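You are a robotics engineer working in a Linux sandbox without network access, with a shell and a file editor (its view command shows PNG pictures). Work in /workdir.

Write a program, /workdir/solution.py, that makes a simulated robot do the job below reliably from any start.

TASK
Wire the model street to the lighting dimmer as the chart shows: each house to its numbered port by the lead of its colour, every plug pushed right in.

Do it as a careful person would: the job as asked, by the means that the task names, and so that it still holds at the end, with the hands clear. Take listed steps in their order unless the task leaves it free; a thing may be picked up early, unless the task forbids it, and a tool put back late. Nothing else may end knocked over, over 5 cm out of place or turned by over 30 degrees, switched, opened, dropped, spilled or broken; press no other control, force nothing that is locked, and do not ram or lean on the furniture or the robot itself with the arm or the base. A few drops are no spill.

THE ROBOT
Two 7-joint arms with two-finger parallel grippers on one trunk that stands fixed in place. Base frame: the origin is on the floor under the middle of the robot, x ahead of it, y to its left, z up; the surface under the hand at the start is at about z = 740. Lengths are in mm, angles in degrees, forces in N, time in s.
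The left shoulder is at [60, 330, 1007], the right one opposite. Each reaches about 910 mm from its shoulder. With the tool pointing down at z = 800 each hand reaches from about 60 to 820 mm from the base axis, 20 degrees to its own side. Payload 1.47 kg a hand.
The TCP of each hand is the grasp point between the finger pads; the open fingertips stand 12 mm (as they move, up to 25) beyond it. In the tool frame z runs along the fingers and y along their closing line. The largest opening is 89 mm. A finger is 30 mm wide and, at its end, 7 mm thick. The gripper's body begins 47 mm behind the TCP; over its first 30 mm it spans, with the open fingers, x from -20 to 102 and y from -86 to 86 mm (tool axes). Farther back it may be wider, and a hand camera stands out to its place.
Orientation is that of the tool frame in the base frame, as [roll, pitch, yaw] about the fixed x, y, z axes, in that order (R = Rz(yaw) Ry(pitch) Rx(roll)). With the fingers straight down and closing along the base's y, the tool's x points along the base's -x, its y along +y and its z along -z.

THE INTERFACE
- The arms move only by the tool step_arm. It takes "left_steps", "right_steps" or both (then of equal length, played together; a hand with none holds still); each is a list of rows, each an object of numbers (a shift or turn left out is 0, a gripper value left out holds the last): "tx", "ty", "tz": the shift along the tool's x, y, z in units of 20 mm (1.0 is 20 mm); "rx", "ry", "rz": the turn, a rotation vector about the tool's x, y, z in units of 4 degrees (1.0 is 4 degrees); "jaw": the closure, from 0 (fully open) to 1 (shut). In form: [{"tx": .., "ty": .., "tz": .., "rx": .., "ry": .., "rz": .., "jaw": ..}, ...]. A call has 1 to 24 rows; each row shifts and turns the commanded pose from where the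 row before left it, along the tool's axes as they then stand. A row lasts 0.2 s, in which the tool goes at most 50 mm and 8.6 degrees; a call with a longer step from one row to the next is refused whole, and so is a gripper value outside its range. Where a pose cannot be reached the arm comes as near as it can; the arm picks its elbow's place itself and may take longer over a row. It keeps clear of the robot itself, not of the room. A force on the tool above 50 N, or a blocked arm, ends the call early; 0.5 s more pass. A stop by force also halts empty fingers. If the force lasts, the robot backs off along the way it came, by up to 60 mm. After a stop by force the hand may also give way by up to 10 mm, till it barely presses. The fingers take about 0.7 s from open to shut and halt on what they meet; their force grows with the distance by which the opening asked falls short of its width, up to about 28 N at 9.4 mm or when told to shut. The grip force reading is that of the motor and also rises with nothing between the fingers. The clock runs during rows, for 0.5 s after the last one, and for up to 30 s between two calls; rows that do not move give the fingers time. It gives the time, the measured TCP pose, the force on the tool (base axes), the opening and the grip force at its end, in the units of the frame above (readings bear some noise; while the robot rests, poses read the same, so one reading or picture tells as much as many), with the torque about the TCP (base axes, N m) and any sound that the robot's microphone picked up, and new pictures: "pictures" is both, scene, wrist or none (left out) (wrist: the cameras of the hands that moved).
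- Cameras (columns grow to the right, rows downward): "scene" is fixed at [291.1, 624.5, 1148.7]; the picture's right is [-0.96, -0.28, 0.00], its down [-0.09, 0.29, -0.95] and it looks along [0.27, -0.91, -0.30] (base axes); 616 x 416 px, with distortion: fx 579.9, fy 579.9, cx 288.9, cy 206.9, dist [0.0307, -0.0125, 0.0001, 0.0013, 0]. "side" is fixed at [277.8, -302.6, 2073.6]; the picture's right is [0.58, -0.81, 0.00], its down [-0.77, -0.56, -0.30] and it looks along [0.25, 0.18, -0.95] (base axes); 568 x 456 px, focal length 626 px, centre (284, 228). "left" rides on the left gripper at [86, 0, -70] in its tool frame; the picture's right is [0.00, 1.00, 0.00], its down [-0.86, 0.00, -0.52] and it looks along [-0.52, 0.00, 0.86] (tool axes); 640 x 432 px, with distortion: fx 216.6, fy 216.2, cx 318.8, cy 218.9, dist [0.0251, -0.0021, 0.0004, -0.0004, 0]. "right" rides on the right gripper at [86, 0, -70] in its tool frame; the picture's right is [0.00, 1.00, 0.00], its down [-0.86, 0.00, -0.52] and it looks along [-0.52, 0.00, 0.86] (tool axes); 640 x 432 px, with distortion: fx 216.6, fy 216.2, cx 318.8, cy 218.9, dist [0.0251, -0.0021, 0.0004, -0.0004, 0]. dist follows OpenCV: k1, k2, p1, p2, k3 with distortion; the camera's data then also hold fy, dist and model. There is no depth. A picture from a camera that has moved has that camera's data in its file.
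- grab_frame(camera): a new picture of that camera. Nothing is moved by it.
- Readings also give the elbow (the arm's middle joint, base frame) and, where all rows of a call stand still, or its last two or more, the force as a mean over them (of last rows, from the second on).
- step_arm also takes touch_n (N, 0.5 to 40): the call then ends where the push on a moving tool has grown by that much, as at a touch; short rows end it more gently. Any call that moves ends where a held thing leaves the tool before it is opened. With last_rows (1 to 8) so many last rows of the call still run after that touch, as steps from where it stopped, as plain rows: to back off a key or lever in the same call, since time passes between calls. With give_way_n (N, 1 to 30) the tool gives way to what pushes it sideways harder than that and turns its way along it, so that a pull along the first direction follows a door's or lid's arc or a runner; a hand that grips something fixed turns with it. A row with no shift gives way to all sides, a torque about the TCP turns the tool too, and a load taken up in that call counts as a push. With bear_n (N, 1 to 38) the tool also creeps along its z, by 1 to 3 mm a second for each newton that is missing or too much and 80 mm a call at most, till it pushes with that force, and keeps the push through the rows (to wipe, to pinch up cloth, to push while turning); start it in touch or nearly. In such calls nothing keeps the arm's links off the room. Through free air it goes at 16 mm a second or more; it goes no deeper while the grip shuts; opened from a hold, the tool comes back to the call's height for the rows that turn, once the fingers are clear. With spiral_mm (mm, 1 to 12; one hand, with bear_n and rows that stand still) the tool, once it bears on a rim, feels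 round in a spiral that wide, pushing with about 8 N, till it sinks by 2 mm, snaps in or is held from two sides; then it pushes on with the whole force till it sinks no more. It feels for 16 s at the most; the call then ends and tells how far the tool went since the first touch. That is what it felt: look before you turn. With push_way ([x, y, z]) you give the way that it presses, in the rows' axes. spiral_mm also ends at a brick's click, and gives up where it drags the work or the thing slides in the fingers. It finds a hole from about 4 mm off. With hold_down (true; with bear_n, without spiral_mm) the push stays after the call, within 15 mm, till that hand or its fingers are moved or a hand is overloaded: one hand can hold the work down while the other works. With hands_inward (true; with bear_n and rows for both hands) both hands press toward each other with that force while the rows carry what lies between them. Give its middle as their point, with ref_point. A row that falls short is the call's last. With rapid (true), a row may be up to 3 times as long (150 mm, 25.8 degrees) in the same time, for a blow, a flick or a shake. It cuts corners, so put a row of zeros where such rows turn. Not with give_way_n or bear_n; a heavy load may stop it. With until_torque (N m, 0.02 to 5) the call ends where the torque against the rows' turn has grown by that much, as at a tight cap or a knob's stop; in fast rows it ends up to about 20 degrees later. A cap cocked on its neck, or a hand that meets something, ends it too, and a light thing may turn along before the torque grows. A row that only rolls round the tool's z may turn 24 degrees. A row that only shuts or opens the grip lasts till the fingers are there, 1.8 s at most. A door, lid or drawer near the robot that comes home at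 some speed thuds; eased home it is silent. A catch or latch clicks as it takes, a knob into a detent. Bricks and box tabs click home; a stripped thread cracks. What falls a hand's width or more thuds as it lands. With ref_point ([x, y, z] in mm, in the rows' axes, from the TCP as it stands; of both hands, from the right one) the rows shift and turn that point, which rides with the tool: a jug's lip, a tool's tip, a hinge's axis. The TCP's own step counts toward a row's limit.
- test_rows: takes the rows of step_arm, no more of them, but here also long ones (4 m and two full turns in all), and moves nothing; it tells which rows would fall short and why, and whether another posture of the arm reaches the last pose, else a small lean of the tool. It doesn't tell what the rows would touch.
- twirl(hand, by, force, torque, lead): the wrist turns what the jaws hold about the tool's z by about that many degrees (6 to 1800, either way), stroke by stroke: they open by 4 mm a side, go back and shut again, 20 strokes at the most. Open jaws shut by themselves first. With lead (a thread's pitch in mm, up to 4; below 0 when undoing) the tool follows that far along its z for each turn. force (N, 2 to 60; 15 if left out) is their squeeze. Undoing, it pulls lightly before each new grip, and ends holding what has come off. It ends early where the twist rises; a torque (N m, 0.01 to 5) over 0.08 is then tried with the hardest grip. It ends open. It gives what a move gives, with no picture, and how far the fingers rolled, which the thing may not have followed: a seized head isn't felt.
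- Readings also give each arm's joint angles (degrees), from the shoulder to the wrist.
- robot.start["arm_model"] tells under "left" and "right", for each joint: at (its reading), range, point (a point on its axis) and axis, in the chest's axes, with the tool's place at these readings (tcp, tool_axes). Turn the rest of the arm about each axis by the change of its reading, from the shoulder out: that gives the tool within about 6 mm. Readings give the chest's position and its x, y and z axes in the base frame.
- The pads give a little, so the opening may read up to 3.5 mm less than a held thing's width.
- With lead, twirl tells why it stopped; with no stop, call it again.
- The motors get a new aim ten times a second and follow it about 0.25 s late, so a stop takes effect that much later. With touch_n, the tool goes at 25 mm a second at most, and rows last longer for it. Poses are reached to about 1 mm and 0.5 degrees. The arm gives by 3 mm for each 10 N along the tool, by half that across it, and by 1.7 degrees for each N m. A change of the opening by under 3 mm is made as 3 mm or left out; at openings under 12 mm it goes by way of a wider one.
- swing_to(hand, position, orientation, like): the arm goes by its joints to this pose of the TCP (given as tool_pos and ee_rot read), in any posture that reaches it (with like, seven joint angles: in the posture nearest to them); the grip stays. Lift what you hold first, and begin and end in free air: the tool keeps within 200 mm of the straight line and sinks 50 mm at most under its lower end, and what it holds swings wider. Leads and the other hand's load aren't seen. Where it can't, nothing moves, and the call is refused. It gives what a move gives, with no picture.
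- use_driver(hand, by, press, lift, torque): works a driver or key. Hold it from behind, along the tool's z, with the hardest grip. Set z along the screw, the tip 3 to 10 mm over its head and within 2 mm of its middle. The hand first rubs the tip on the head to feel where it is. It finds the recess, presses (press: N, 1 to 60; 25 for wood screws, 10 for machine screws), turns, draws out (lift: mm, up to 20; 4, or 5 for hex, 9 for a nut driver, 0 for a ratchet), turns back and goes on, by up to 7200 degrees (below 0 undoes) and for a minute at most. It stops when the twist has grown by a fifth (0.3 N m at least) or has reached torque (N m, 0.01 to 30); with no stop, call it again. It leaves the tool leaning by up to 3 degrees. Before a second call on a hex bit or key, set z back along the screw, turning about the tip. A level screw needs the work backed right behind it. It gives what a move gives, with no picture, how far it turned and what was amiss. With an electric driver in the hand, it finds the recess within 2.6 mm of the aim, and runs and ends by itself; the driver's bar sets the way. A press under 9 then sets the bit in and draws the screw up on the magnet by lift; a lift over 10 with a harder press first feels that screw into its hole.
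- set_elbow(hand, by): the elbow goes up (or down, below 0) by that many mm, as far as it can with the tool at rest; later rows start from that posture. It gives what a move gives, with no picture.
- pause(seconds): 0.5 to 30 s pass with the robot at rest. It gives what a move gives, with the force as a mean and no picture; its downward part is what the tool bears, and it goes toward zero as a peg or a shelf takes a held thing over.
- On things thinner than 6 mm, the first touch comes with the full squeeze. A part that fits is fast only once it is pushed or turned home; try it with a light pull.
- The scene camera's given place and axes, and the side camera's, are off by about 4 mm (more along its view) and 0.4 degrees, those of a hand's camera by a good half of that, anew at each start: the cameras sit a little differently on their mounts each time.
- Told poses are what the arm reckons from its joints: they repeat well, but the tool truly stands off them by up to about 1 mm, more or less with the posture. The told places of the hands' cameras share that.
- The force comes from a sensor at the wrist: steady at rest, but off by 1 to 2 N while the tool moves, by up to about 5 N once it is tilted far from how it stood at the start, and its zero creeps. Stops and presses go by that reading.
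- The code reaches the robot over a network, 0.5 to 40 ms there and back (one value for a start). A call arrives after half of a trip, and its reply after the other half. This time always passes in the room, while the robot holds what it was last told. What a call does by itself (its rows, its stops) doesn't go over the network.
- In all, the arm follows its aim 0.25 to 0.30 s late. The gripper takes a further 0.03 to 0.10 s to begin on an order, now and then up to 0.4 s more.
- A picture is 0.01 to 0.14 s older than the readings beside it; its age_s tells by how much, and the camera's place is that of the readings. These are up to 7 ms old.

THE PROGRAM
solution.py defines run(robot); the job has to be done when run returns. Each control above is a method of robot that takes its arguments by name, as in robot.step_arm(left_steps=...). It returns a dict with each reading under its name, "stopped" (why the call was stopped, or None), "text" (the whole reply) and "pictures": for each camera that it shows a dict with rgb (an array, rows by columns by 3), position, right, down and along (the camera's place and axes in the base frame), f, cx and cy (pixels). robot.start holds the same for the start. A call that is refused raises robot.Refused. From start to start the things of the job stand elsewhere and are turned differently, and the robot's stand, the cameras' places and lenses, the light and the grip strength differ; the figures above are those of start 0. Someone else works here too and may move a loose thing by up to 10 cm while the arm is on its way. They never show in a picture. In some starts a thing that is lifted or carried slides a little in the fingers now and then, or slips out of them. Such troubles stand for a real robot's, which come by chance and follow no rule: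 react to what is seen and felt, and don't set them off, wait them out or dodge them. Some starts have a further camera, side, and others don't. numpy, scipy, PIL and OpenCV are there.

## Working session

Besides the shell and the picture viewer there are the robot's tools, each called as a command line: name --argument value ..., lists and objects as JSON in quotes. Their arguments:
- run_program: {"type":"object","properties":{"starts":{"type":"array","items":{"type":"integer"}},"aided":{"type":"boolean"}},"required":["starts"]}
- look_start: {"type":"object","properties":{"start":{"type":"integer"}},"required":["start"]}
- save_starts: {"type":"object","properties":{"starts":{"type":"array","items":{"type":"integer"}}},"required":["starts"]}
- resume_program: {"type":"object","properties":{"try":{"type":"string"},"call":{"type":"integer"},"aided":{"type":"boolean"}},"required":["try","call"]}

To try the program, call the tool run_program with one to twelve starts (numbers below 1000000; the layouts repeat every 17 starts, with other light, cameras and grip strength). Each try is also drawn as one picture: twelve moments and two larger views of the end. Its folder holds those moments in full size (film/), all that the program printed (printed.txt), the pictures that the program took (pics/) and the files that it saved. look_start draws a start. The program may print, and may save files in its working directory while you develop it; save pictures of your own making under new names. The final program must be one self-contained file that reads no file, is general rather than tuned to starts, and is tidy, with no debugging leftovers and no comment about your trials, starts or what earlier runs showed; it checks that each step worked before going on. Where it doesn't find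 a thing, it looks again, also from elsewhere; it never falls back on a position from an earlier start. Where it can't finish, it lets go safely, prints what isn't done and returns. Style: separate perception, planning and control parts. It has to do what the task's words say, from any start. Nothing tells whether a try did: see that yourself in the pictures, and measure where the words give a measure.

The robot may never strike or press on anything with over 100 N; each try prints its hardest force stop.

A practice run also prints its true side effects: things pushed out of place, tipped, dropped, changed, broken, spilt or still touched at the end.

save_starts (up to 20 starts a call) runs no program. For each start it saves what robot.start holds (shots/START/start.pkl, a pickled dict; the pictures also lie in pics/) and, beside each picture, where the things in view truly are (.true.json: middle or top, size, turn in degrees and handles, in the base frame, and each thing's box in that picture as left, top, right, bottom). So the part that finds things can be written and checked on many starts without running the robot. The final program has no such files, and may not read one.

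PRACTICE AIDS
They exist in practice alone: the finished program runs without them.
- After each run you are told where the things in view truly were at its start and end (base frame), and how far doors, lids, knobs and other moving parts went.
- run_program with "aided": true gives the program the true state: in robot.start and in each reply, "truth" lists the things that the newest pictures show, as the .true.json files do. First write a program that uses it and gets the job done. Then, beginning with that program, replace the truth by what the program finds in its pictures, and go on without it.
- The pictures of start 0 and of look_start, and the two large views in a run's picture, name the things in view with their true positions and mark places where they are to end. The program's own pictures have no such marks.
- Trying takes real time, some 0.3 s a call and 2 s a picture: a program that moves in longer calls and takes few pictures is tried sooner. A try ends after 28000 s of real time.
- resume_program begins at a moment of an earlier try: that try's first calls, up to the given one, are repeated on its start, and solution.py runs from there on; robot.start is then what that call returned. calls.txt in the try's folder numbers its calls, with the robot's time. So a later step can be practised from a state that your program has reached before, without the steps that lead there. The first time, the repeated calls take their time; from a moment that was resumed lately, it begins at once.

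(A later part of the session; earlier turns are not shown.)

```bash
cd /workdir && cat src/b4_plugs.py
```

```text
# ---- Plugs and cords ------------------------------------------------------------------

LYING_Z = TABLE_Z + BODY_RADIUS
CIRCLE = np.column_stack([f(np.linspace(0, 2 * np.pi, 12, endpoint=False)) for f in (np.cos, np.sin)])
BODY = ((BODY_FRONT, BODY_RADIUS), (BODY_BACK, BODY_RADIUS))
BOOT = ((BODY_BACK, BOOT_RADII[1]), (BOOT_END, BOOT_RADII[0]))
CORD_STUB = ((BOOT_END, CORD_RADIUS), (BOOT_END - 6, CORD_RADIUS))


def outside_by(view, plug, pixels, parts=(BODY, BOOT, CORD_STUB)):
    """How many pixels each pixel lies outside the plug's outline; below 0 inside."""
    axis = plug.axis
    side = unit(np.cross(axis, view.position - plug.centre))
    circle = CIRCLE @ [side, np.cross(side, axis)]
    along, radius = np.array(parts).transpose(2, 0, 1)[..., None, None]
    distances = []
    for rim in view.project(plug.centre + along * axis + radius * circle).reshape(len(parts), -1, 2):
        outline = rim[cv2.convexHull(rim.astype(np.float32), returnPoints=False)[:, 0]]
        normals = (np.roll(outline, -1, 0) - outline)[:, ::-1] * [1, -1]
        normals /= np.linalg.norm(normals, axis=1, keepdims=True) + 1e-9
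        distances.append((pixels @ normals.T - (outline * normals).sum(1)).max(1))
    return np.min(distances, 0)


def pixels_around(view, plug, margin):
    """The pixels within about margin mm of the plug's outline, and the pixels to a millimetre."""
    scale = view.focal[0] / max(view.depth(plug.centre), 30)
    ends = view.project(plug.point([BOOT_END - 6, BODY_FRONT]))
    reach, size = 2 * (BODY_RADIUS + margin) * scale, view.grey.shape[::-1]
    low, high = np.clip([ends.min(0) - reach, ends.max(0) + reach], 0, size).astype(int)
    pixels = np.mgrid[low[0]:high[0], low[1]:high[1]].reshape(2, -1).T
    return pixels[outside_by(view, plug, pixels) < margin * scale], scale


def fit_outline(views, model, spread, darkest=None):
    """The plug model(values) that fits the views best, for values within about spread of zero.

    Its quality is how well its colour fills the body and the boot and stays out of their
    surroundings. What the fingers or other leads hide is left out.
    """
    values, spread = np.zeros(len(spread)), np.array(spread, float)
    colour = model(values).colour
    layers = [(view.colours[colour] if darkest is None else view.colour_cover(colour, darkest),
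               view.clear * (1 - cv2.dilate(view.other_colours(colour), np.ones((3, 3), np.uint8)))) for view in views]
    for margin in (9, 5):
        patches = []
        for view, (cover, weight) in zip(views, layers):
            pixels, scale = pixels_around(view, model(values), margin)
            patches.append((view, pixels, cover[pixels[:, 1], pixels[:, 0]], weight[pixels[:, 1], pixels[:, 0]], scale))

        def misfit(trial):
            plug = model(trial)
            return np.concatenate([weight * (0.5 - 0.5 * np.tanh(outside_by(view, plug, pixels)) - cover)
                                   for view, pixels, cover, weight, _ in patches] + [trial / spread])

        values = least_squares(misfit, values, xtol=1e-3, ftol=1e-3, max_nfev=15).x
    plug, qualities = model(values), []
    for view, pixels, cover, weight, scale in patches:
        def mean_cover(zone):
            return (cover * weight)[zone].sum() / max(weight[zone].sum(), 0.4 * zone.sum(), 1)
        body, boot, whole = (outside_by(view, plug, pixels, parts) / scale for parts in ([BODY], [BOOT], [BODY, BOOT, CORD_STUB]))
        qualities.append(0.75 * mean_cover(body < -0.7) + 0.25 * mean_cover((boot < -0.5) & (body > 0.5))
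                         - 1.5 * mean_cover((whole > 1.5) & (body < 5)))
    plug.quality = min(qualities)
    return plug


def fit_lying(views, guess):
    """Fit a plug on the table. Two views also tell if it is propped up on a cord."""
    def model(v):
        return Plug(guess.colour, np.array([*guess.centre[:2], LYING_Z]) + v[:3], guess.heading + v[3], v[4])
    return fit_outline(views, model, (9, 9, 2, 20, 3) if len(views) > 1 else (9, 9, 0.01, 20, 0.01))


def fit_seated(view, colour, socket):
    """Fit a plug in a socket; also gives the gap between its body and the face."""
    def model(v):
        return Plug(colour, socket.centre - (BODY_FRONT + v[0]) * socket.inward + v[1] * socket.left, socket.heading)
    plug = fit_outline([view], model, (8, 1))
    return plug, (socket.centre - plug.point(BODY_FRONT)) @ socket.inward


def fit_held(view, colour, hold):
    """Fit the plug between the fingers. Gives the hold, (x, z, tilt) in the tool frame, and the quality."""
    def model(v):
        x, z, tilt = hold + v
        axis = view.tool @ [-np.cos(np.radians(tilt)), 0, -np.sin(np.radians(tilt))]
        return Plug(colour, view.from_tool([x, 0, z]), heading_of(axis), np.degrees(np.arcsin(axis[2])))
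    plug = fit_outline([view], model, (1.5, 1.0, 4), darkest=0.03)
    (x, _, z), axis = (plug.centre - view.tcp) @ view.tool, plug.axis @ view.tool
    return np.array([x, z, np.degrees(np.arctan2(-axis[2], -axis[0]))]), plug.quality


def without_plugs(view, cover, plugs, margin=1.5):
    """A colour cover with these plugs rubbed out."""
    cover = cover.copy()
    for plug in plugs:
        pixels, _ = pixels_around(view, plug, margin)
        cover[pixels[:, 1], pixels[:, 0]] = 0
    return cover


def table_grid(low, high, z, step=1.0):
    xs, ys = np.arange(low[0], high[0], step), np.arange(low[1], high[1], step)
    return np.dstack(np.broadcast_arrays(xs[:, None], ys[None], z))


def plug_filter(heading, step):
    """Answers 1 to a plug seen from above with this heading, and much less to a cord."""
    x, y = np.mgrid[-20:21, -20:21] * step
    way = direction(heading)
    along, across = x * way[0] + y * way[1], np.abs(y * way[0] - x * way[1])
    body = (along > BODY_BACK) & (along < BODY_FRONT) & (across < BODY_RADIUS)
    boot = (along > BOOT_END) & (along <= BODY_BACK) & (across < BOOT_RADII[0])
    around = (along > BOOT_END) & (along < BODY_FRONT + 9) & (across < 14) & ((across > 9) | (along > BODY_FRONT + 3))
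    return (0.8 * body / body.sum() + 0.2 * boot / boot.sum() - 0.8 * around / around.sum()).astype(np.float32)


def find_lying(view, colour, area, known=(), most=2):
    """The plugs of a colour that lie within an area (low corner, high corner), best first."""
    step, headings = 1.5, np.arange(0, 360, 15)
    grid = table_grid(area[0] - 30, area[1] + [8, 30], LYING_Z, step)
    cover = np.maximum(without_plugs(view, view.colours[colour], known), 0.35 * view.other_colours(colour))
    plan = view.sample(cover, grid)
    answers = np.array([cv2.filter2D(plan, -1, plug_filter(h, step), borderType=cv2.BORDER_CONSTANT) for h in headings])
    best = answers.max(0)
    peaks = np.argwhere((best > 0.42) & (best == maximum_filter(best, 13)))
    fits = []
    for i, j in sorted(peaks, key=lambda peak: -best[tuple(peak)])[:most + 2]:
        guess = Plug(colour, grid[i, j], headings[answers[:, i, j].argmax()])
        turned = Plug(colour, guess.point(BODY_BACK + BODY_FRONT), guess.heading + 180)
        fits += [fit_lying([view], guess), fit_lying([view], turned)]
    plugs = []
    for plug in sorted(fits, key=lambda fit: -fit.quality):
        middle = plug.point((BODY_BACK + BODY_FRONT) / 2)
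        apart = all(np.linalg.norm(other.point([-10, -2, 6]) - middle, axis=1).min() > 9 for other in plugs)
        if plug.quality > 0.55 and apart and np.all((area[0] < middle[:2]) & (middle[:2] < area[1])):
            plug.heading = wrap(plug.heading)
            plugs.append(plug)
    return plugs[:most]


def trace_cord(view, plug, length=260.0, step=5.0):
    """Points along the cord from the plug's boot, step mm apart, as far as it can be followed."""
    cover = np.maximum(view.colours[plug.colour], 0.4 * view.other_colours(plug.colour))
    points, heading, blind = [plug.point(BOOT_END)], plug.heading + 180, 0
    turns, ahead = np.arange(-24, 25, 3.0), np.arange(2.0, 16, 2)
    while len(points) * step <= length and blind < 4:
        angles = np.radians(heading + turns[:, None] * (0.8 + ahead / 25))
        probes = points[-1] + ahead[:, None] * np.dstack([np.cos(angles), np.sin(angles), 0 * angles])
        probes[..., 2] = TABLE_Z + CORD_RADIUS + 4 * 0.8 ** len(points)
        scores = view.sample(cv2.GaussianBlur(cover, (0, 0), 1.0), probes).mean(1) - 0.1 * (turns / 24) ** 2
        heading += turns[scores.argmax()]
        points.append(np.array([*(points[-1] + step * direction(heading))[:2], probes[0, 0, 2]]))
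        blind = 0 if view.sample(view.colours[plug.colour], points[-1][None])[0] > 0.3 else blind + 1
    return np.array(points[:len(points) - blind])
```

```bash
cd /workdir && cat src/c1_arm.py src/c2_room.py
```

```text
# ======================================================================================
# Planning
# ======================================================================================

def lack(value, wanted, scale):
    """A cost that grows as a value falls short of what is wanted."""
    return (np.maximum(0, wanted - value) / scale) ** 2


class Arm:
    """The arm's kinematics, worked for many postures at once."""

    LEVER = 300.0  # mm that weigh as much as one radian

    def __init__(self, start, hand):
        model = start["arm_model"][hand]
        origin, chest = np.array(start["chest position"]), np.array(start["chest axes"])
        self.zero = np.array(model["at"])
        self.limits = np.array(model["range"])
        self.points = np.array(model["point"]) @ chest + origin
        self.axes = unit(np.array(model["axis"]) @ chest)
        self.tcp = np.array(model["tcp"]) @ chest + origin
        self.tool = (np.array(model["tool_axes"]) @ chest).T

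    def forward(self, joints):
        """TCP, tool axes, and a point on and the direction of each joint's axis."""
        count = len(joints)
        vectors = np.radians(joints - self.zero)[..., None] * self.axes
        turns = Rotation.from_rotvec(vectors.reshape(-1, 3)).as_matrix().reshape(count, 7, 3, 3)
        turn, shift = np.tile(np.eye(3), (count, 1, 1)), np.zeros((count, 3))
        points, axes = np.empty((2, count, 7, 3))
        for j in range(7):
            points[:, j] = turn @ self.points[j] + shift
            axes[:, j] = turn @ self.axes[j]
            turn = turn @ turns[:, j]
            shift = points[:, j] - turn @ self.points[j]
        return turn @ self.tcp + shift, turn @ self.tool, points, axes

    def converge(self, joints, poses, rounds):
        """Least-motion steps toward the poses, as the robot takes them. Also gives the misses."""
        wanted = orientation(poses)
        for _ in range(rounds):
            tcp, tool, points, axes = self.forward(joints)
            twist = Rotation.from_matrix(wanted @ tool.transpose(0, 2, 1)).as_rotvec()
            error = np.hstack([(poses[..., :3] - tcp) / self.LEVER, twist])
            jacobian = np.dstack([np.cross(axes, tcp[:, None] - points) / self.LEVER, axes])
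            gram = jacobian.transpose(0, 2, 1) @ jacobian + 1e-4 * np.eye(6)
            step = np.degrees(jacobian @ np.linalg.solve(gram, error[..., None]))[..., 0]
            joints = joints + step / np.maximum(1, np.abs(step).max(1, keepdims=True) / 25)
        return joints, np.linalg.norm(error, axis=1) * self.LEVER

    def postures(self, pose):
        """Elbow-up postures that reach the pose, with the elbow swung to various sides."""
        seeds = np.array([[-side * 0.6, 30, side, 100, -side * 0.3, 60, roll]
                          for side in range(-120, 121, 12) for roll in (-90, 90)], float)
        joints, miss = self.converge(seeds, np.tile(pose, (len(seeds), 1)), 30)
        joints = wrap(joints[miss < 1])
        _, distinct = np.unique(np.round(joints / 8), axis=0, return_index=True)
        return joints[distinct]

    def follow(self, joints, paths):
        """The joints along each path of poses, and the worst miss on it."""
        track, worst = [], np.zeros(len(joints))
        for step in range(paths.shape[1]):
            joints, miss = self.converge(joints, paths[:, step], 3)
            track.append(joints)
            worst = np.maximum(worst, miss)
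        return np.stack(track, 1), worst

    def strain(self, joints, wall):
        """Cost of postures: near a joint's end, stretched, elbow low, or near the wall at y = wall."""
        flat = joints.reshape(-1, 7)
        _, _, points, axes = self.forward(flat)
        ys, hinge = points[..., 1], axes[:, 3, 1]
        elbow_housing = ys[:, 3] - 122 * hinge - 50 * np.sqrt(np.maximum(0, 1 - hinge ** 2))
        room = np.min([elbow_housing, ys[:, 2] - 60, ys[:, 3] - 60, ys[:, 5] - 100], 0) - wall
        margin = np.minimum(flat - self.limits[:, 0], self.limits[:, 1] - flat).min(1)
        cost = lack(margin, 14, 8) + lack(room, 40, 20) + 100 * ((margin < 2) | (room < 10))
        cost += lack(points[:, 3, 2], 1130, 50) + lack(flat[:, 3], 60, 15) + lack(flat[:, 5], 25, 10)
        cost += lack(-np.abs(flat[:, 0]), -80, 20) + (flat[:, 4] / 90) ** 2
        return cost.reshape(joints.shape[:-1])


def gripper_points(opening):
    """Points on the outside of the gripper, its camera and the wrist (tool frame)."""
    half, tip = opening / 2, fingertip_depth(opening)
    knuckle = 55.5 + 0.7 * half
    finger = [(half, tip), (half + 7, tip), (half + 7, tip - 13), (half + 13.5, tip - 13), (half + 13.5, tip - 33)]
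    outlines = [((-15, -5, 5, 15), finger), ((-9, 9), [finger[-1], (knuckle, -38), (knuckle, -60)]),
                ((-20, 31), [(0, -45), (52, -45)]), ((-60, 45), [(0, -75), (40, -75), (40, -112)]),
                ((64, 108), [(0, -57), (22, -57)]), ((-45, 45), [(45, -150), (45, -200)])]
    return np.array([(x, side * y, z) for xs, corners in outlines for a, b in zip(corners, corners[1:])
                     for y, z in np.linspace(a, b, 2 + int(np.hypot(*np.subtract(a, b)) / 10))
                     for x in xs for side in (-1, 1)])


class Room:
    """What the robot has to keep clear of: a wall on its right and the things around the sockets."""

    def __init__(self, wall, rows=()):
        self.wall, self.rows = wall, rows
        self.blocks = []  # a socket, and two corners from it: inward, to the left, up
        for row in rows:
            right = -np.linalg.norm(row[0].centre - row[-1].centre) - 45
            self.blocks += [(row[0], (0, right, -99), (200, 45, 30)),      # the box
                            (row[0], (27, right, -99), (200, 45, 92)),     # what may stand on it
                            (row[0], (100, -999, -99), (200, 999, 330))]   # the boards behind

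    def with_plugs(self, sockets, loose=()):
        """This room with plugs in these sockets and others on the table."""
        room = Room(self.wall, self.rows)
        room.blocks += [(socket, (BOOT_END - BODY_FRONT, -6, -6), (0, 6, 6)) for socket in sockets]
        room.blocks += [(Socket(plug.centre, plug.heading), (BODY_BACK, -5, -6), (BODY_FRONT, 5, 5)) for plug in loose]
        return room

    @property
    def sockets(self):
        return [socket for row in self.rows for socket in row]

    @property
    def inward(self):
        return unit(np.mean([socket.inward for socket in self.sockets], 0))

    @property
    def middle(self):
        return (self.sockets[0].centre + self.sockets[-1].centre) / 2

    @property
    def area(self):
        """The low and high corner of the part of the table where the leads lie."""
        front = max(socket.centre[0] for socket in self.sockets)
        return np.array([front - 300, self.wall]), np.array([front, self.sockets[0].centre[1] + 140])

    def standoff(self, points):
        """How far points lie in front of the faces."""
        return np.min([(row[0].centre - points) @ row[0].inward for row in self.rows], 0)

    def clearance(self, tcp, tool, opening):
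        """The gripper's distance from the nearest obstacle, for many places at once."""
        points = tcp[..., None, :] + gripper_points(opening) @ np.swapaxes(tool, -1, -2)
        nearest = points[..., 1] - self.wall
        for socket, low, high in self.blocks:
            local = (points - socket.centre) @ np.array([socket.inward, socket.left, UP]).T
            beyond = np.maximum(low - local, local - high)
            nearest = np.minimum(nearest, np.linalg.norm(np.maximum(beyond, 0), axis=-1) + np.minimum(beyond.max(-1), 0))
        return nearest.min(-1)

    def clearance_at(self, poses, opening):
        poses = np.asarray(poses)
        return self.clearance(poses[..., :3], orientation(poses), opening)


# ---- Ways for the arm -----------------------------------------------------------------

TRAVEL_Z, CARRY_Z = TABLE_Z + 205, TABLE_Z + 90


def at_height(pose, z):
    return shifted(pose, (z - pose[2]) * UP)


@dataclass
class Way:
    route: int             # which of the routes on offer
    cost: float
    turn: float            # to the route's first pose in a straight move, turning by this much,
    posture: np.ndarray    # or, if this is not None, by a swing into this posture


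def plan_way(arm, room, joints, start, routes):
    """The easiest of some routes, lists of poses that begin alike, and how to get to its start."""
    first, steps = routes[0][0], 16
    short = wrap(first[3] - start[3])
    turns = np.array([short, short - np.copysign(360, short)])
    straight = np.array([np.linspace(make_pose(start[:3], first[3] - turn, *start[4:]), first, steps) for turn in turns])
    tracks, misses = arm.follow(np.tile(joints, (2, 1)), straight)
    postures = arm.postures(first)
    tracks = np.vstack([tracks, np.linspace(joints, postures, steps, axis=1)])
    tcp, tool = arm.forward(tracks[:, 2::2].reshape(-1, 7))[:2]
    clearance = room.clearance(tcp, tool, FULL_OPENING).reshape(len(tracks), -1).min(1)
    entry = 0.4 * arm.strain(tracks[:, 2:], room.wall).max(1) + lack(clearance, 15, 4)
    entry += np.concatenate([np.abs(turns) / 300 + (misses / 4) ** 2, 1.2 + np.abs(postures - joints).max(1) / 300])
    ways = []
    for index, route in enumerate(routes):
        path = densify(route, stride=70, turn=20)
        track, misses = arm.follow(tracks[:, -1], np.tile(path, (len(tracks), 1, 1)))
        costs = entry + arm.strain(track, room.wall).max(1) + (misses / 4) ** 2
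        best = costs.argmin()
        ways.append(Way(index, costs[best], turns[best % 2], postures[best - 2] if best >= 2 else None))
    return ways
```

```bash
cd /workdir && cat src/c3_grasps.py src/d1_hand.py
```

```text
# ---- Grasps ---------------------------------------------------------------------------

@dataclass
class Grasp:
    pose: np.ndarray
    opening: float    # on the way down
    width: float      # of what the fingers should find
    by_touch: bool    # go down till the fingertips rest on something
    firm: bool        # good for pushing the plug home; else only for moving it to a better place
    cost: float


class Clutter:
    """The cords that a view shows on the table, other than a plug's own end."""

    def __init__(self, view, plug):
        self.view, self.plug = view, plug
        own = without_plugs(view, view.colours[plug.colour], [plug], margin=2.5)
        self.cover = np.maximum(own, view.other_colours(plug.colour))

    def length(self, along, across, height=CORD_RADIUS):
        """About how many mm of cord lie in a strip on either side of the plug."""
        offsets = np.arange(*across) + 0.5
        points = self.plug.point(np.arange(*along))[:, None] + np.outer([*offsets, *-offsets], direction(self.plug.heading + 90))
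        points[..., 2] = TABLE_Z + height
        return self.view.sample(self.cover, points).sum() / (2 * CORD_RADIUS)

    def across_plug(self, back, front):
        """The same for cords of other colours that run over the plug itself."""
        points = self.plug.point(np.arange(back, front))[:, None] + np.outer(np.arange(-5, 6), direction(self.plug.heading + 90))
        return self.view.sample(self.view.other_colours(self.plug.colour), points).sum() / (2 * CORD_RADIUS)


def side_grasps(plug, clutter):
    """The body between the fingers, which lean to keep off a face or stay high to clear cords."""
    for station, opening in itertools.product((-8, -13, -20, 2, 12), (24, 18)):
        firm = station in (-8, -13)
        beside = clutter.length((station - 16, station + 16), (BODY_RADIUS + 1, opening / 2 + FINGER_THICKNESS + 1))
        cost = clutter.across_plug(station - 16, station + 16) / 4 + 0.06 * abs(station + 8) + 0.3 * (opening < 24)
        for lean, raised in [(lean, 0) for lean in range(-25, 26, 5)] + [(0, 4.6)]:
            tipping = np.radians(abs(lean))
            depth = (BODY_RADIUS - raised - (BODY_RADIUS + FINGER_THICKNESS) * np.sin(tipping)) / np.cos(tipping)
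            pose = backed_off(make_pose(plug.point(station), plug.heading, 0, lean), fingertip_depth(12) - depth)
            if abs(lean) <= 10 or opening < 24:
                yield Grasp(pose, opening, 2 * BODY_RADIUS, not raised, firm and depth > 1.2,
                            cost + (lean / 15) ** 2 + (1.5 if raised else min(beside / 3, 6)))


def end_grasps(plug):
    """The body pinched lengthwise from above, which gets at a plug that lies right along a face."""
    for side, askew, pitch, overlap in itertools.product((-90, 90), (0, -8, 8), (0, 12), (9, 5, 2)):
        pose = make_pose(plug.point((BODY_BACK + BODY_FRONT) / 2) + 3.3 * UP, wrap(plug.heading + side + askew), pitch)
        pose = shifted(pose, orientation(pose) @ [FINGER_HALF_WIDTH - overlap, 0, -fingertip_depth(26)])
        yield Grasp(pose, 33, BODY_FRONT - BODY_BACK, True, False, 1 + (9 - overlap) / 3 + abs(askew) / 8 + pitch / 24)


def choose_grasp(view, plug, room, failed, heading=None):
    """The best grasp (near a heading) that has room and is unlike those that failed; or None."""
    grasps = [grasp for grasp in (*side_grasps(plug, Clutter(view, plug)), *end_grasps(plug))
              if heading is None or abs(wrap(grasp.pose[3] - heading)) < 35]
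    for grasp in grasps:
        alike = [other for other in failed if np.abs(wrap(other.pose - grasp.pose)).max() < 4 and other.width == grasp.width]
        grasp.cost += 6 * (not grasp.firm) + 3 * len(alike)
    best = None
    for grasp in sorted(grasps, key=lambda grasp: grasp.cost):
        if best is not None and grasp.cost >= best.cost:
            break
        clearance = room.clearance_at([backed_off(grasp.pose, d) for d in (0, 12, 25, 40)], grasp.opening).min()
        grasp.cost += lack(clearance, 9, 4)
        if clearance > 2.5 and (best is None or grasp.cost < best.cost):
            best = grasp
    return best


def viewpoint_above(grasp, room):
    """A pose over the grasp from which to look at the plug with the fingers open."""
    poses = [backed_off(grasp.pose, distance) for distance in (75, 90, 110, 130)]
    return poses[np.argmax(np.minimum(room.clearance_at(poses, FULL_OPENING), 12))]


def free_spot(view, room, near, heading, anchor=None):
    """Where a plug with this heading can lie clear of cords and faces, within its lead's reach."""
    spots = table_grid(near[:2] - 130, near[:2] + 131, TABLE_Z, 10).reshape(-1, 3)
    patch = table_grid((-32, -20), (27, 21), 0, 2).reshape(-1, 3) @ [direction(heading), direction(heading + 90), UP]
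    taken = np.maximum(np.max(list(view.colours.values()), 0), 0.05 * (1 - view.clear))
    standoff, (low, high) = room.standoff(spots), room.area
    cost = view.sample(taken, spots[:, None] + patch).sum(1) / 6 + np.linalg.norm((spots - near)[:, :2], axis=1) / 50
    cost += lack(standoff, 85, 10) + lack(-standoff, -200, 10)
    cost += lack(spots[:, 1], low[1] + 150, 10) + lack(-spots[:, 1], 110 - high[1], 10)
    if anchor is not None:
        cost += lack(-np.linalg.norm(spots - anchor, axis=1), -330, 15)
    return spots[cost.argmin()]


# ---- Carrying and plugging in ---------------------------------------------------------

USUAL_HOLD = np.array([-8.0, 19.5, 0.0])
PIN_LENGTH = PIN_TIP - BODY_FRONT


def pin_in_tool(hold):
    x, z, tilt = hold
    return np.array([x, 0, z]) - PIN_TIP * np.array([np.cos(np.radians(tilt)), 0, np.sin(np.radians(tilt))])


def plugging_pose(socket, hold, lean, depth):
    """The pose that puts the held plug straight before a socket, its tip so deep in it."""
    axes = orientation(make_pose(socket.centre, socket.heading, 0, lean))
    axes = axes @ Rotation.from_euler("y", hold[2], degrees=True).as_matrix()
    return pose_from_axes(socket.centre + depth * socket.inward - axes @ pin_in_tool(hold), axes)


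def lifting_poses(grasp_pose, room):
    """Up from a grasp, to upright at the height for carrying and clear of the faces."""
    lifted = backed_off(grasp_pose, 40)
    away = max(0, 65 - room.standoff(lifted[:3])) * room.inward
    return [lifted, at_height(make_pose(lifted[:3] - away, lifted[3]), CARRY_Z)]


def staging_pose(socket, lean, heading):
    """Where a carried plug arrives before its socket; heading tells which way round it turned."""
    pose = at_height(plugging_pose(socket, USUAL_HOLD, lean, -70), CARRY_Z - 12)
    pose[3] = heading + wrap(pose[3] - heading)
    return pose


def route_to_grasp(grasp, room):
    top = lifting_poses(grasp.pose, room)[1]
    return [at_height(top, TRAVEL_Z), viewpoint_above(grasp, room), grasp.pose, top]


def plugging_options(grasp, socket, room, others):
    """Each way of bringing a grasped plug to a socket: its lean, its turn, its route and a cost.

    Plugs that still lie close under the socket would be harder to get at afterwards.
    """
    in_the_way = sum(lack(np.linalg.norm((plug.centre - socket.centre + 20 * socket.inward)[:2]), 110, 45) for plug in others)
    short = wrap(socket.heading - grasp.pose[3])
    for lean, turn in itertools.product((0, 10, -10), (short, short - np.copysign(360, short))):
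        stage = staging_pose(socket, lean, grasp.pose[3] + turn)
        home = make_pose(plugging_pose(socket, USUAL_HOLD, lean, PIN_LENGTH + 10)[:3], *stage[3:])
        cost = in_the_way + np.linalg.norm((stage - grasp.pose)[:3]) / 200 + (turn / 180) ** 2 + abs(lean) / 15
        yield lean, turn, route_to_grasp(grasp, room) + [stage, home], cost


# ======================================================================================
# Control
# ======================================================================================

def make_row(shift, turn=(0, 0, 0)):
    """A row for step_arm from a shift and a rotation vector in the tool frame."""
    return dict(zip(("tx", "ty", "tz", "rx", "ry", "rz"), map(float, [*np.divide(shift, 20), *np.divide(turn, 4)])))


class Hand:
    """One arm with its gripper and camera."""

    def __init__(self, robot, side):
        self.robot, self.side, self.state = robot, side, robot.start
        self.arm = Arm(robot.start, side)
        self.mount, self.white = CAMERA_MOUNT, np.ones(3)
        self.heard = ""

    def reading(self, name):
        return np.array(self.state[f"{self.side}_{name}"], float)

    @property
    def axes(self):
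        return Rotation.from_euler("xyz", self.reading("ee_rot"), degrees=True).as_matrix()

    @property
    def pose(self):
        return pose_from_axes(self.reading("tool_pos"), self.axes)

    @property
    def joints(self):
        return self.reading("joint angles")

    @property
    def opening(self):
        return float(self.reading("opening"))

    def run_rows(self, rows, **options):
        """Play the rows; tells whether they were stopped early."""
        for first in range(0, len(rows), 24):
            self.state = self.robot.step_arm(**{f"{self.side}_steps": rows[first:first + 24]}, **options)
            self.heard += str(self.state.get("heard", ""))
            if self.state["stopped"]:
                return True
        return False

    def move(self, *waypoints, stride=45.0, opening=None, settle=1, **options):
        """Go straight through the poses; tells whether the move was stopped early."""
        start = self.pose
        start[3] = waypoints[0][3] + wrap(start[3] - waypoints[0][3])
        poses = densify([start, *waypoints], stride)
        axes = orientation(poses[:-1])
        shifts = np.einsum("nij,ni->nj", axes, np.diff(poses[:, :3], axis=0))
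        turns = Rotation.from_matrix(axes.transpose(0, 2, 1) @ orientation(poses[1:])).as_rotvec(degrees=True)
        rows = [make_row(shift, turn) for shift, turn in zip(shifts, turns)]
        if opening is not None:
            rows[0]["jaw"] = 1 - opening / FULL_OPENING
        return self.run_rows(rows + [{}] * settle, **options)

    def set_opening(self, opening):
        self.run_rows([{"jaw": 1 - opening / FULL_OPENING}])

    def swing(self, pose, joints):
        angles = Rotation.from_matrix(orientation(pose)).as_euler("xyz", degrees=True)
        self.state = self.robot.swing_to(hand=self.side, position=pose[:3].tolist(),
                                         orientation=angles.tolist(), like=joints.tolist())

    def picture(self):
        """A new picture, with the TCP, the tool's axes and the opening at which it is taken."""
        image = self.robot.grab_frame(camera=self.side)["pictures"][self.side]
        return image, self.reading("tool_pos"), self.axes, self.opening

    def view(self, picture):
        return View(*picture, self.mount, self.white)

    def look(self):
        return self.view(self.picture())
```

```bash
cd /workdir && cat src/d2_moves.py src/e1_job.py src/z_debug.py
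```

```text
def take_way(hand, way, pose):
    if way.posture is not None:
        hand.swing(pose, way.posture)
        stopped = hand.state["stopped"]
    else:
        start = hand.pose
        start[3] = pose[3] - way.turn
        stopped = hand.move(*np.linspace(start, pose, 4)[1:])
    if stopped or np.linalg.norm((hand.pose - pose)[:3]) > 15:
        raise Trouble("the arm did not get to where it should")


def travel(hand, room, *route):
    """Go through free air along a route of poses, in a posture that suits all of it."""
    take_way(hand, plan_way(hand.arm, room, hand.joints, hand.pose, [route])[0], route[0])
    if len(route) > 1 and hand.move(*route[1:]):
        raise Trouble("the arm met something on its way")


def rise(hand, room):
    """Draw back along the fingers, then go up to the height for travelling and open them."""
    if hand.pose[2] < CARRY_Z + 40:
        lifted, upright = lifting_poses(hand.pose, room)
        hand.move(lifted, at_height(upright, CARRY_Z + 20), settle=0)
        hand.move(at_height(upright, TRAVEL_Z), opening=FULL_OPENING, settle=0)


def grip(hand, grasp):
    """From above a grasp, feel down to it and shut the fingers on the plug."""
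    hand.set_opening(grasp.opening)
    if hand.move(backed_off(grasp.pose, 40), backed_off(grasp.pose, 14), stride=25):
        raise Trouble("the fingers met something above the plug")
    hand.move(backed_off(grasp.pose, -3 * grasp.by_touch), stride=2, touch_n=3)
    if (grasp.pose - hand.pose)[:3] @ hand.axes[:, 2] > 6:
        raise Trouble("the fingers landed on something")
    sinking = (grasp.opening - grasp.width) / 2 * np.tan(np.radians(abs(grasp.pose[5])))  # the lower tip rises as it shuts
    hand.run_rows([{"tz": sinking / 20}, {"jaw": 1.0}, {}])
    check_grip(hand, grasp.width)


def check_grip(hand, width):
    if not width - 2.5 < hand.opening < width + 1.4:
        raise Trouble("the fingers are empty" if hand.opening < width else "the fingers hold more than the plug")


def carry(hand, *waypoints):
    """Move a held plug, stopping as soon as its cord pulls."""
    width = hand.opening
    stopped = hand.move(*waypoints, stride=20, touch_n=8)
    check_grip(hand, width)
    if stopped:
        raise Trouble("the cord has caught on something")


def lay_down(hand, spot):
    """Lower the held plug on a spot of the table and let go."""
    down = make_pose(spot + (fingertip_depth(hand.opening) - 3) * UP, hand.pose[3])
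    if not hand.move(at_height(down, max(hand.pose[2], down[2] + 25)), at_height(down, down[2] + 18), stride=20, touch_n=10):
        hand.move(down, stride=2.5, touch_n=3)
    hand.set_opening(hand.opening + 12)


class Plugging:
    """One plug being pushed into one socket, by feel. Begin it with the hand touching nothing."""

    def __init__(self, hand, socket, hold, lean):
        self.hand, self.socket, self.hold, self.lean = hand, socket, hold, lean
        self.rest_force = hand.reading("wrist_force")
        hand.heard = ""

    def pose(self, depth):
        return plugging_pose(self.socket, self.hold, self.lean, depth)

    @property
    def tip(self):
        return self.hand.pose[:3] + self.hand.axes @ pin_in_tool(self.hold)

    @property
    def depth(self):
        return (self.tip - self.socket.centre) @ self.socket.inward

    @property
    def force(self):
        return self.hand.reading("wrist_force") - self.rest_force

    @property
    def push(self):
        return -self.force @ self.socket.inward

    @property
    def snapped(self):
        return "snap" in self.hand.heard

    def find_hole(self):
        """Bring the pin into the socket's mouth, feeling round for it if it meets the rim."""
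        self.hand.move(self.pose(-6), stride=8)
        self.hand.move(self.pose(10), stride=2, touch_n=5)
        for reach in (3, 6):
            if self.depth < 4:
                way = (self.socket.inward @ self.hand.axes).tolist()
                self.hand.run_rows([{}] * 3, bear_n=8, spiral_mm=reach, push_way=way)
        if self.depth < 4:
            raise Trouble("the pin did not find the hole")

    def step(self, wanted_push):
        """One step toward a push, giving way to side forces and keeping the plug straight."""
        hand, socket = self.hand, self.socket
        shift = np.clip(0.4 * (wanted_push - self.push), -6, 2.5) * socket.inward
        shift += np.clip(0.12 * self.force @ socket.left, -1, 1) * socket.left + np.clip(0.25 * self.force[2], -1.5, 1.5) * UP
        turn = 0.7 * Rotation.from_matrix(hand.axes.T @ orientation(self.pose(0))).as_rotvec(degrees=True)
        hand.run_rows([make_row(shift @ hand.axes, np.clip(turn, -2, 2))], ref_point=pin_in_tool(self.hold).tolist())

    def press(self, most):
        """Push till the plug snaps home, slides in the fingers or takes the most force; then ease off.

        Tells whether it is home.
        """
        for _ in range(24):
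            if self.snapped or self.push > most or self.depth > PIN_LENGTH + 2.5:
                break
            self.step(most + 4)
        home = self.snapped or (self.push > most and self.hand.opening < 11 and abs(self.depth - PIN_LENGTH) < 2)
        if self.snapped:
            self.step(most)
        for _ in range(6):
            if self.push > 3:
                self.step(0)
        return home

    def press_on_shoulder(self):
        """Push a plug that is part way in by the back of its body, where it cannot slide."""
        self.hand.set_opening(20)
        self.hold = np.array([BODY_BACK - FINGER_HALF_WIDTH, 18.0, 0.0])
        self.hand.move(self.pose(2), stride=8)
        self.hand.set_opening(2 * BOOT_RADII[1] + 1.5)
        self.hand.move(self.pose(PIN_LENGTH + 4), stride=2, touch_n=5)
        return self.press(40)


# ======================================================================================
# The job
# ======================================================================================

@dataclass
class Connection:
    colour: str
    socket: Socket
    name: str
    made: bool = False


class Job:
    def __init__(self, robot):
        self.robot = robot
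        self.hand = Hand(robot, "right")
        self.room = Room(wall=self.hand.arm.points[0, 1] - 160)
        self.connections = []
        self.failed = []  # grasps that led to trouble
        self.aim_errors = []  # where seated plugs were felt to be, from where their sockets were seen

    def to_do(self, colour=None):
        return [c for c in self.connections if not c.made and colour in (None, c.colour)]

    def made(self, colour=None):
        return [c for c in self.connections if c.made and colour in (None, c.colour)]

    def look_from(self, pose):
        travel(self.hand, self.room, pose)
        return self.hand.look()

    # ---- Before the wiring ----

    def park_other_hand(self):
        other = Hand(self.robot, "left")
        other.move(make_pose([290, 380, 1000], 15), settle=0)
        self.hand.state = other.state

    def find_sockets(self):
        """Look over the table till both rows of sockets show; gives the views of them."""
        hand, pictures = self.hand, []
        for x, y in ((540, -170), (500, -70), (500, -270), (580, -170)):
            for pose in (make_pose([x, y, TABLE_Z + 220], 0, 12), make_pose([x, y, TABLE_Z + 165], 0, 30)):
                travel(hand, self.room, pose)
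                pictures.append(hand.picture())
            hand.mount = calibrate_mount([hand.view(picture) for picture in pictures])
            views = [hand.view(picture) for picture in pictures]
            rows = find_socket_rows(views)
            if rows:
                rows = [refine_row(row, views) for row in rows]
                self.room = Room(rows[-1][-1].centre[1] - 150, rows)
                hand.white = table_white(views[0], self.room.sockets)
                return views
        raise Trouble("the sockets were not found")

    def read_wiring(self, views):
        """Read the labels from close by and the chart from above, from new places till both are clear."""
        for aside, chart_z in ((0, 275), (12, 245), (-12, 305), (25, 275)):
            for row in self.room.rows:
                middle = (row[0].centre + row[-1].centre) / 2 + aside * row[0].left
                views.append(self.look_from(make_pose(middle - 56 * row[0].inward + 80 * UP, row[0].heading, 28)))
            self.room = Room(self.room.wall, [refine_row(row, views) for row in self.room.rows])
            rise(self.hand, self.room)
            texts = read_chart(self.look_from(make_pose(self.room.middle + [10, 4 * aside, chart_z], 0, 42)))
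            wiring = texts and find_wiring(texts, self.room.rows, views)
            if wiring:
                self.connections = [Connection(colour, socket, f"the {colour} lead's plug in its {place}")
                                    for colour, ends in wiring.items() for socket, place in zip(ends, ("house", "port"))]
                return
        raise Trouble("the chart could not be read")

    # ---- One plug ----

    def seated_plugs(self, colour):
        return [Plug(colour, c.socket.centre - BODY_FRONT * c.socket.inward, c.socket.heading) for c in self.made(colour)]

    def survey(self, shift=(0, 0)):
        """A view of the table and the loose plugs that it shows."""
        view = self.look_from(at_height(make_pose(self.room.middle + [shift[0] - 128, shift[1], 0]), TRAVEL_Z + 5))
        return view, [plug for colour in LEAD_COLOURS if self.to_do(colour)
                      for plug in find_lying(view, colour, self.room.area, self.seated_plugs(colour), len(self.to_do(colour)))]

    def room_around(self, plug, plugs):
        return self.room.with_plugs([c.socket for c in self.made()], [other for other in plugs if other is not plug])

    def choose_plug(self, view, plugs):
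        """The plug to take next and its grasp: those nearest the faces first, before cords cover them."""
        options = []
        for plug in plugs:
            grasp = choose_grasp(view, plug, self.room_around(plug, plugs), self.failed)
            if grasp:
                setbacks = sum(np.linalg.norm((other.pose - grasp.pose)[:3]) < 25 for other in self.failed)
                options.append((self.room.standoff(plug.centre) / 8 + 0.4 * grasp.cost + 3 * setbacks, plug, grasp))
        return min(options, key=lambda option: option[0])[1:] if options else (None, None)

    def go_to_plug(self, plug, grasp, others):
        """Go over the plug in a posture that suits the rest. Gives the connection, lean and turn for it."""
        hand = self.hand
        if not grasp.firm:
            options = [(None, 0, 0, route_to_grasp(grasp, self.room), 0)]
        else:
            options = [(connection, *option) for connection in self.to_do(plug.colour)
                       for option in plugging_options(grasp, connection.socket, self.room, others)]
        ways = plan_way(hand.arm, self.room, hand.joints, hand.pose, [option[3] for option in options])
        way = min(ways, key=lambda way: way.cost + options[way.route][4])
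        connection, lean, turn, route, _ = options[way.route]
        take_way(hand, way, route[0])
        hand.move(route[1], settle=2)
        return connection, lean, turn

    def look_closely(self, plug):
        """A view from above the grasp and the plug as it lies now."""
        view = self.hand.look()
        found = fit_lying([view], plug)
        if found.quality < 0.6 or abs(wrap(found.heading - plug.heading)) > 25:
            raise Trouble(f"the {plug.colour} plug is no longer where it was")
        return view, found

    def pick_up(self, view, plug, grasp):
        """Grip the plug and lift it. Gives its hold."""
        hand = self.hand
        grip(hand, grasp)
        x, _, z = (plug.centre - hand.pose[:3]) @ hand.axes
        pose, drawn = hand.pose, -40 * plug.axis
        if Clutter(view, plug).across_plug(0, PIN_TIP + 3) > 3 and self.room.clearance_at(shifted(pose, drawn), hand.opening) > 5:
            pose = shifted(pose, drawn + UP)  # out from under the cord that crosses it
            carry(hand, pose)
        carry(hand, *lifting_poses(pose, self.room))
        return np.array([x, z, 0.0])

    def felt_socket(self, connection):
        error = np.clip(np.median(self.aim_errors, 0), -3, 3) if self.aim_errors else 0
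        return Socket(connection.socket.centre + error, connection.socket.heading)

    def plug_in(self, connection, hold, lean, turn):
        hand, socket = self.hand, self.felt_socket(connection)
        carry(hand, hand.pose, staging_pose(socket, lean, hand.pose[3] + turn))
        hand.look()
        carry(hand, plugging_pose(socket, hold, lean, -20))
        plugging = Plugging(hand, socket, hold, lean)
        try:
            plugging.find_hole()
        except Trouble:
            hand.move(shifted(hand.pose, -40 * socket.inward), stride=5)
            raise
        if plugging.press(30):
            self.aim_errors.append(plugging.tip - PIN_LENGTH * socket.inward - connection.socket.centre)
            connection.made = True
        else:
            connection.made = plugging.press_on_shoulder()
        hand.set_opening(25)

    def put_aside(self, survey, colour):
        anchors = [c.socket.centre for c in self.made(colour)]
        pose = self.hand.pose
        lay_down(self.hand, free_spot(survey, self.room, pose[:3], pose[3], anchors[0] if anchors else None))

    def handle(self, survey, plug, grasp, plugs):
        """Plug one plug in, or else leave it where it is easier to take."""
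        room = self.room_around(plug, plugs)
        others = [other for other in plugs if other is not plug]
        for may_turn in (True, False):
            connection, lean, turn = self.go_to_plug(plug, grasp, others)
            view, plug = self.look_closely(plug)
            planned, grasp = grasp, choose_grasp(view, plug, room, self.failed, None if may_turn else grasp.pose[3])
            if grasp is None:
                self.failed.append(planned)
                raise Trouble(f"there is no room to grasp the {plug.colour} plug")
            if abs(wrap(grasp.pose[3] - planned.pose[3])) < 35:
                break
            rise(self.hand, self.room)
        try:
            hold = self.pick_up(view, plug, grasp)
            if grasp.firm and connection:
                self.plug_in(connection, hold, lean, turn)
            else:
                self.put_aside(survey, plug.colour)
        except Trouble:
            self.failed.append(grasp)
            if self.hand.opening > 2 and self.hand.pose[2] > grasp.pose[2] + 12:
                self.put_aside(survey, plug.colour)
            else:
                self.hand.set_opening(grasp.opening)
            raise

    def wire(self):
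        for _ in range(16):
            if not self.to_do():
                break
            try:
                survey, plugs = self.survey()
                plug, grasp = self.choose_plug(survey, plugs)
                if plug is None:
                    break
                self.handle(survey, plug, grasp, plugs)
            except Trouble as trouble:
                print(f"Trying again: {trouble}.")
            rise(self.hand, self.room)
        self.survey()
        for row in self.room.rows:
            self.look_from(make_pose((row[0].centre + row[-1].centre) / 2 - 75 * row[0].inward + 105 * UP, row[0].heading))


def run(robot):
    job = Job(robot)
    job.park_other_hand()
    job.read_wiring(job.find_sockets())
    job.wire()
    for connection in job.to_do():
        print(f"Not done: {connection.name}.")


# ---------------------------------------------------------------- development only
import pickle as _pickle, time as _time, traceback as _tb, sys as _sys, builtins as _b
_LOG = []; _OUT = open('trace.txt', 'w'); _JOB = []
def _say(*a):
    _b.print(*a, file=_OUT); _OUT.flush()
def print(*a):
    _say('>>', *a); _b.print(*a)
def _r(v):
    if isinstance(v, np.ndarray): return v.round(1).tolist()
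    if isinstance(v, (float, np.floating)): return round(float(v), 2)
    if isinstance(v, Plug): return f'{v.colour}{_r(v.centre)} h{v.heading:.0f} q{v.quality:.2f}'
    if isinstance(v, Grasp): return f'G{_r(v.pose)} o{v.opening} w{v.width:.0f} {"touch" if v.by_touch else "high"} {"firm" if v.firm else "loose"} c{v.cost:.1f}'
    if isinstance(v, Connection): return f'{v.colour}->{_r(v.socket.centre)}'
    if isinstance(v, Socket): return _r(v.centre)
    if isinstance(v, (list, tuple)): return '[' + ', '.join(str(_r(x)) for x in v if not isinstance(x, View)) + ']'
    return v
def _tell(owner, name, args=False):
    f = owner[name] if isinstance(owner, dict) else getattr(owner, name, None)
    if f is None: return
    def g(*a, **k):
        out = f(*a, **k); _say('#', name, _r(out), *([_r(a[1:])] if args else [])); return out
    owner.__setitem__(name, g) if isinstance(owner, dict) else setattr(owner, name, g)
for _n in ('survey', 'choose_plug', 'go_to_plug', 'look_closely', 'pick_up', 'check_hold', 'aim', 'inspect', 'choose_tug'): _tell(Job, _n)
for _n in ('press', 'press_on_shoulder'): _tell(Plugging, _n)
for _n in ('free_spot', 'fit_held', 'fit_seated', 'refine_row'): _tell(globals(), _n)
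_init = Job.__init__
def _init2(s, r): _init(s, r); _JOB.append(s)
Job.__init__ = _init2
class _Spy:
    def __init__(s, robot):
        s._r = robot; s.start = robot.start; s.Refused = robot.Refused; s.last = robot.start
    def __getattr__(s, name):
        f = getattr(s._r, name)
        def call(**k):
            g = f(**k)
            fr = _sys._getframe(1); who = []
            while fr and len(who) < 2:
                if fr.f_code.co_name not in ('run_rows', 'move', 'picture', 'look', 'g', 'swing', 'look_from', 'take_way', 'set_opening'): who.append(fr.f_code.co_name)
                fr = fr.f_back
            if name == 'grab_frame':
                c = k['camera']; d = dict(g['pictures'][c]); L = s.last
                d.update(cam=c, tag=who[0], truth=g.get('truth'), t=L['time_s'], tcp=np.array(L['right_tool_pos']),
                         tool=Rotation.from_euler('xyz', L['right_ee_rot'], degrees=True).as_matrix(), opening=L['right_opening'])
                _LOG.append(d); _say(f'   pic {len(_LOG)-1} {who[0]}')
            elif 'time_s' in g:
                s.last = g
                p = pose_from_axes(g['right_tool_pos'], Rotation.from_euler('xyz', g['right_ee_rot'], degrees=True).as_matrix())
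                ex = [l[:90] for l in g['text'].split('\n') if not l.startswith(('time_s', 'left', 'right', 'chest', 'stopped', 'truth', 'stops so far')) and l.strip()]
                if 'out of reach' in g['text']: ex.append('OUT OF REACH')
                st = (g['stopped'] or ''); st = 'TOUCH' if 'as was asked' in st else st[st.find(':') + 1:][:60]
                _say('  ', 'SWING' if name == 'swing_to' else '.', who[0], g['time_s'], _r(p), 'F', np.round(g['right_wrist_force']).astype(int).tolist(), 'g', g['right_grasp_force'], 'op', g['right_opening'],
                      'q', np.round(g['right_joint angles']).astype(int).tolist(), st, ex or '')
            return g
        return call
_run = run
def run(robot):
    t = _time.process_time()
    try:
        _run(_Spy(robot))
    except Exception:
        _say(_tb.format_exc()); _b.print(_tb.format_exc()[-400:])
    finally:
        _pickle.dump(_LOG, open('log.pkl', 'wb'))
        j = _JOB[0]
        _pickle.dump(dict(mount=j.hand.mount, white=j.hand.white, wall=j.room.wall, rows=[[(s.centre, s.heading) for s in r] for r in j.room.rows],
                          conn=[(c.colour, c.socket.centre, c.socket.heading, c.made) for c in j.connections]), open('job.pkl', 'wb'))
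        _say('cpu', round(_time.process_time() - t, 1))
```

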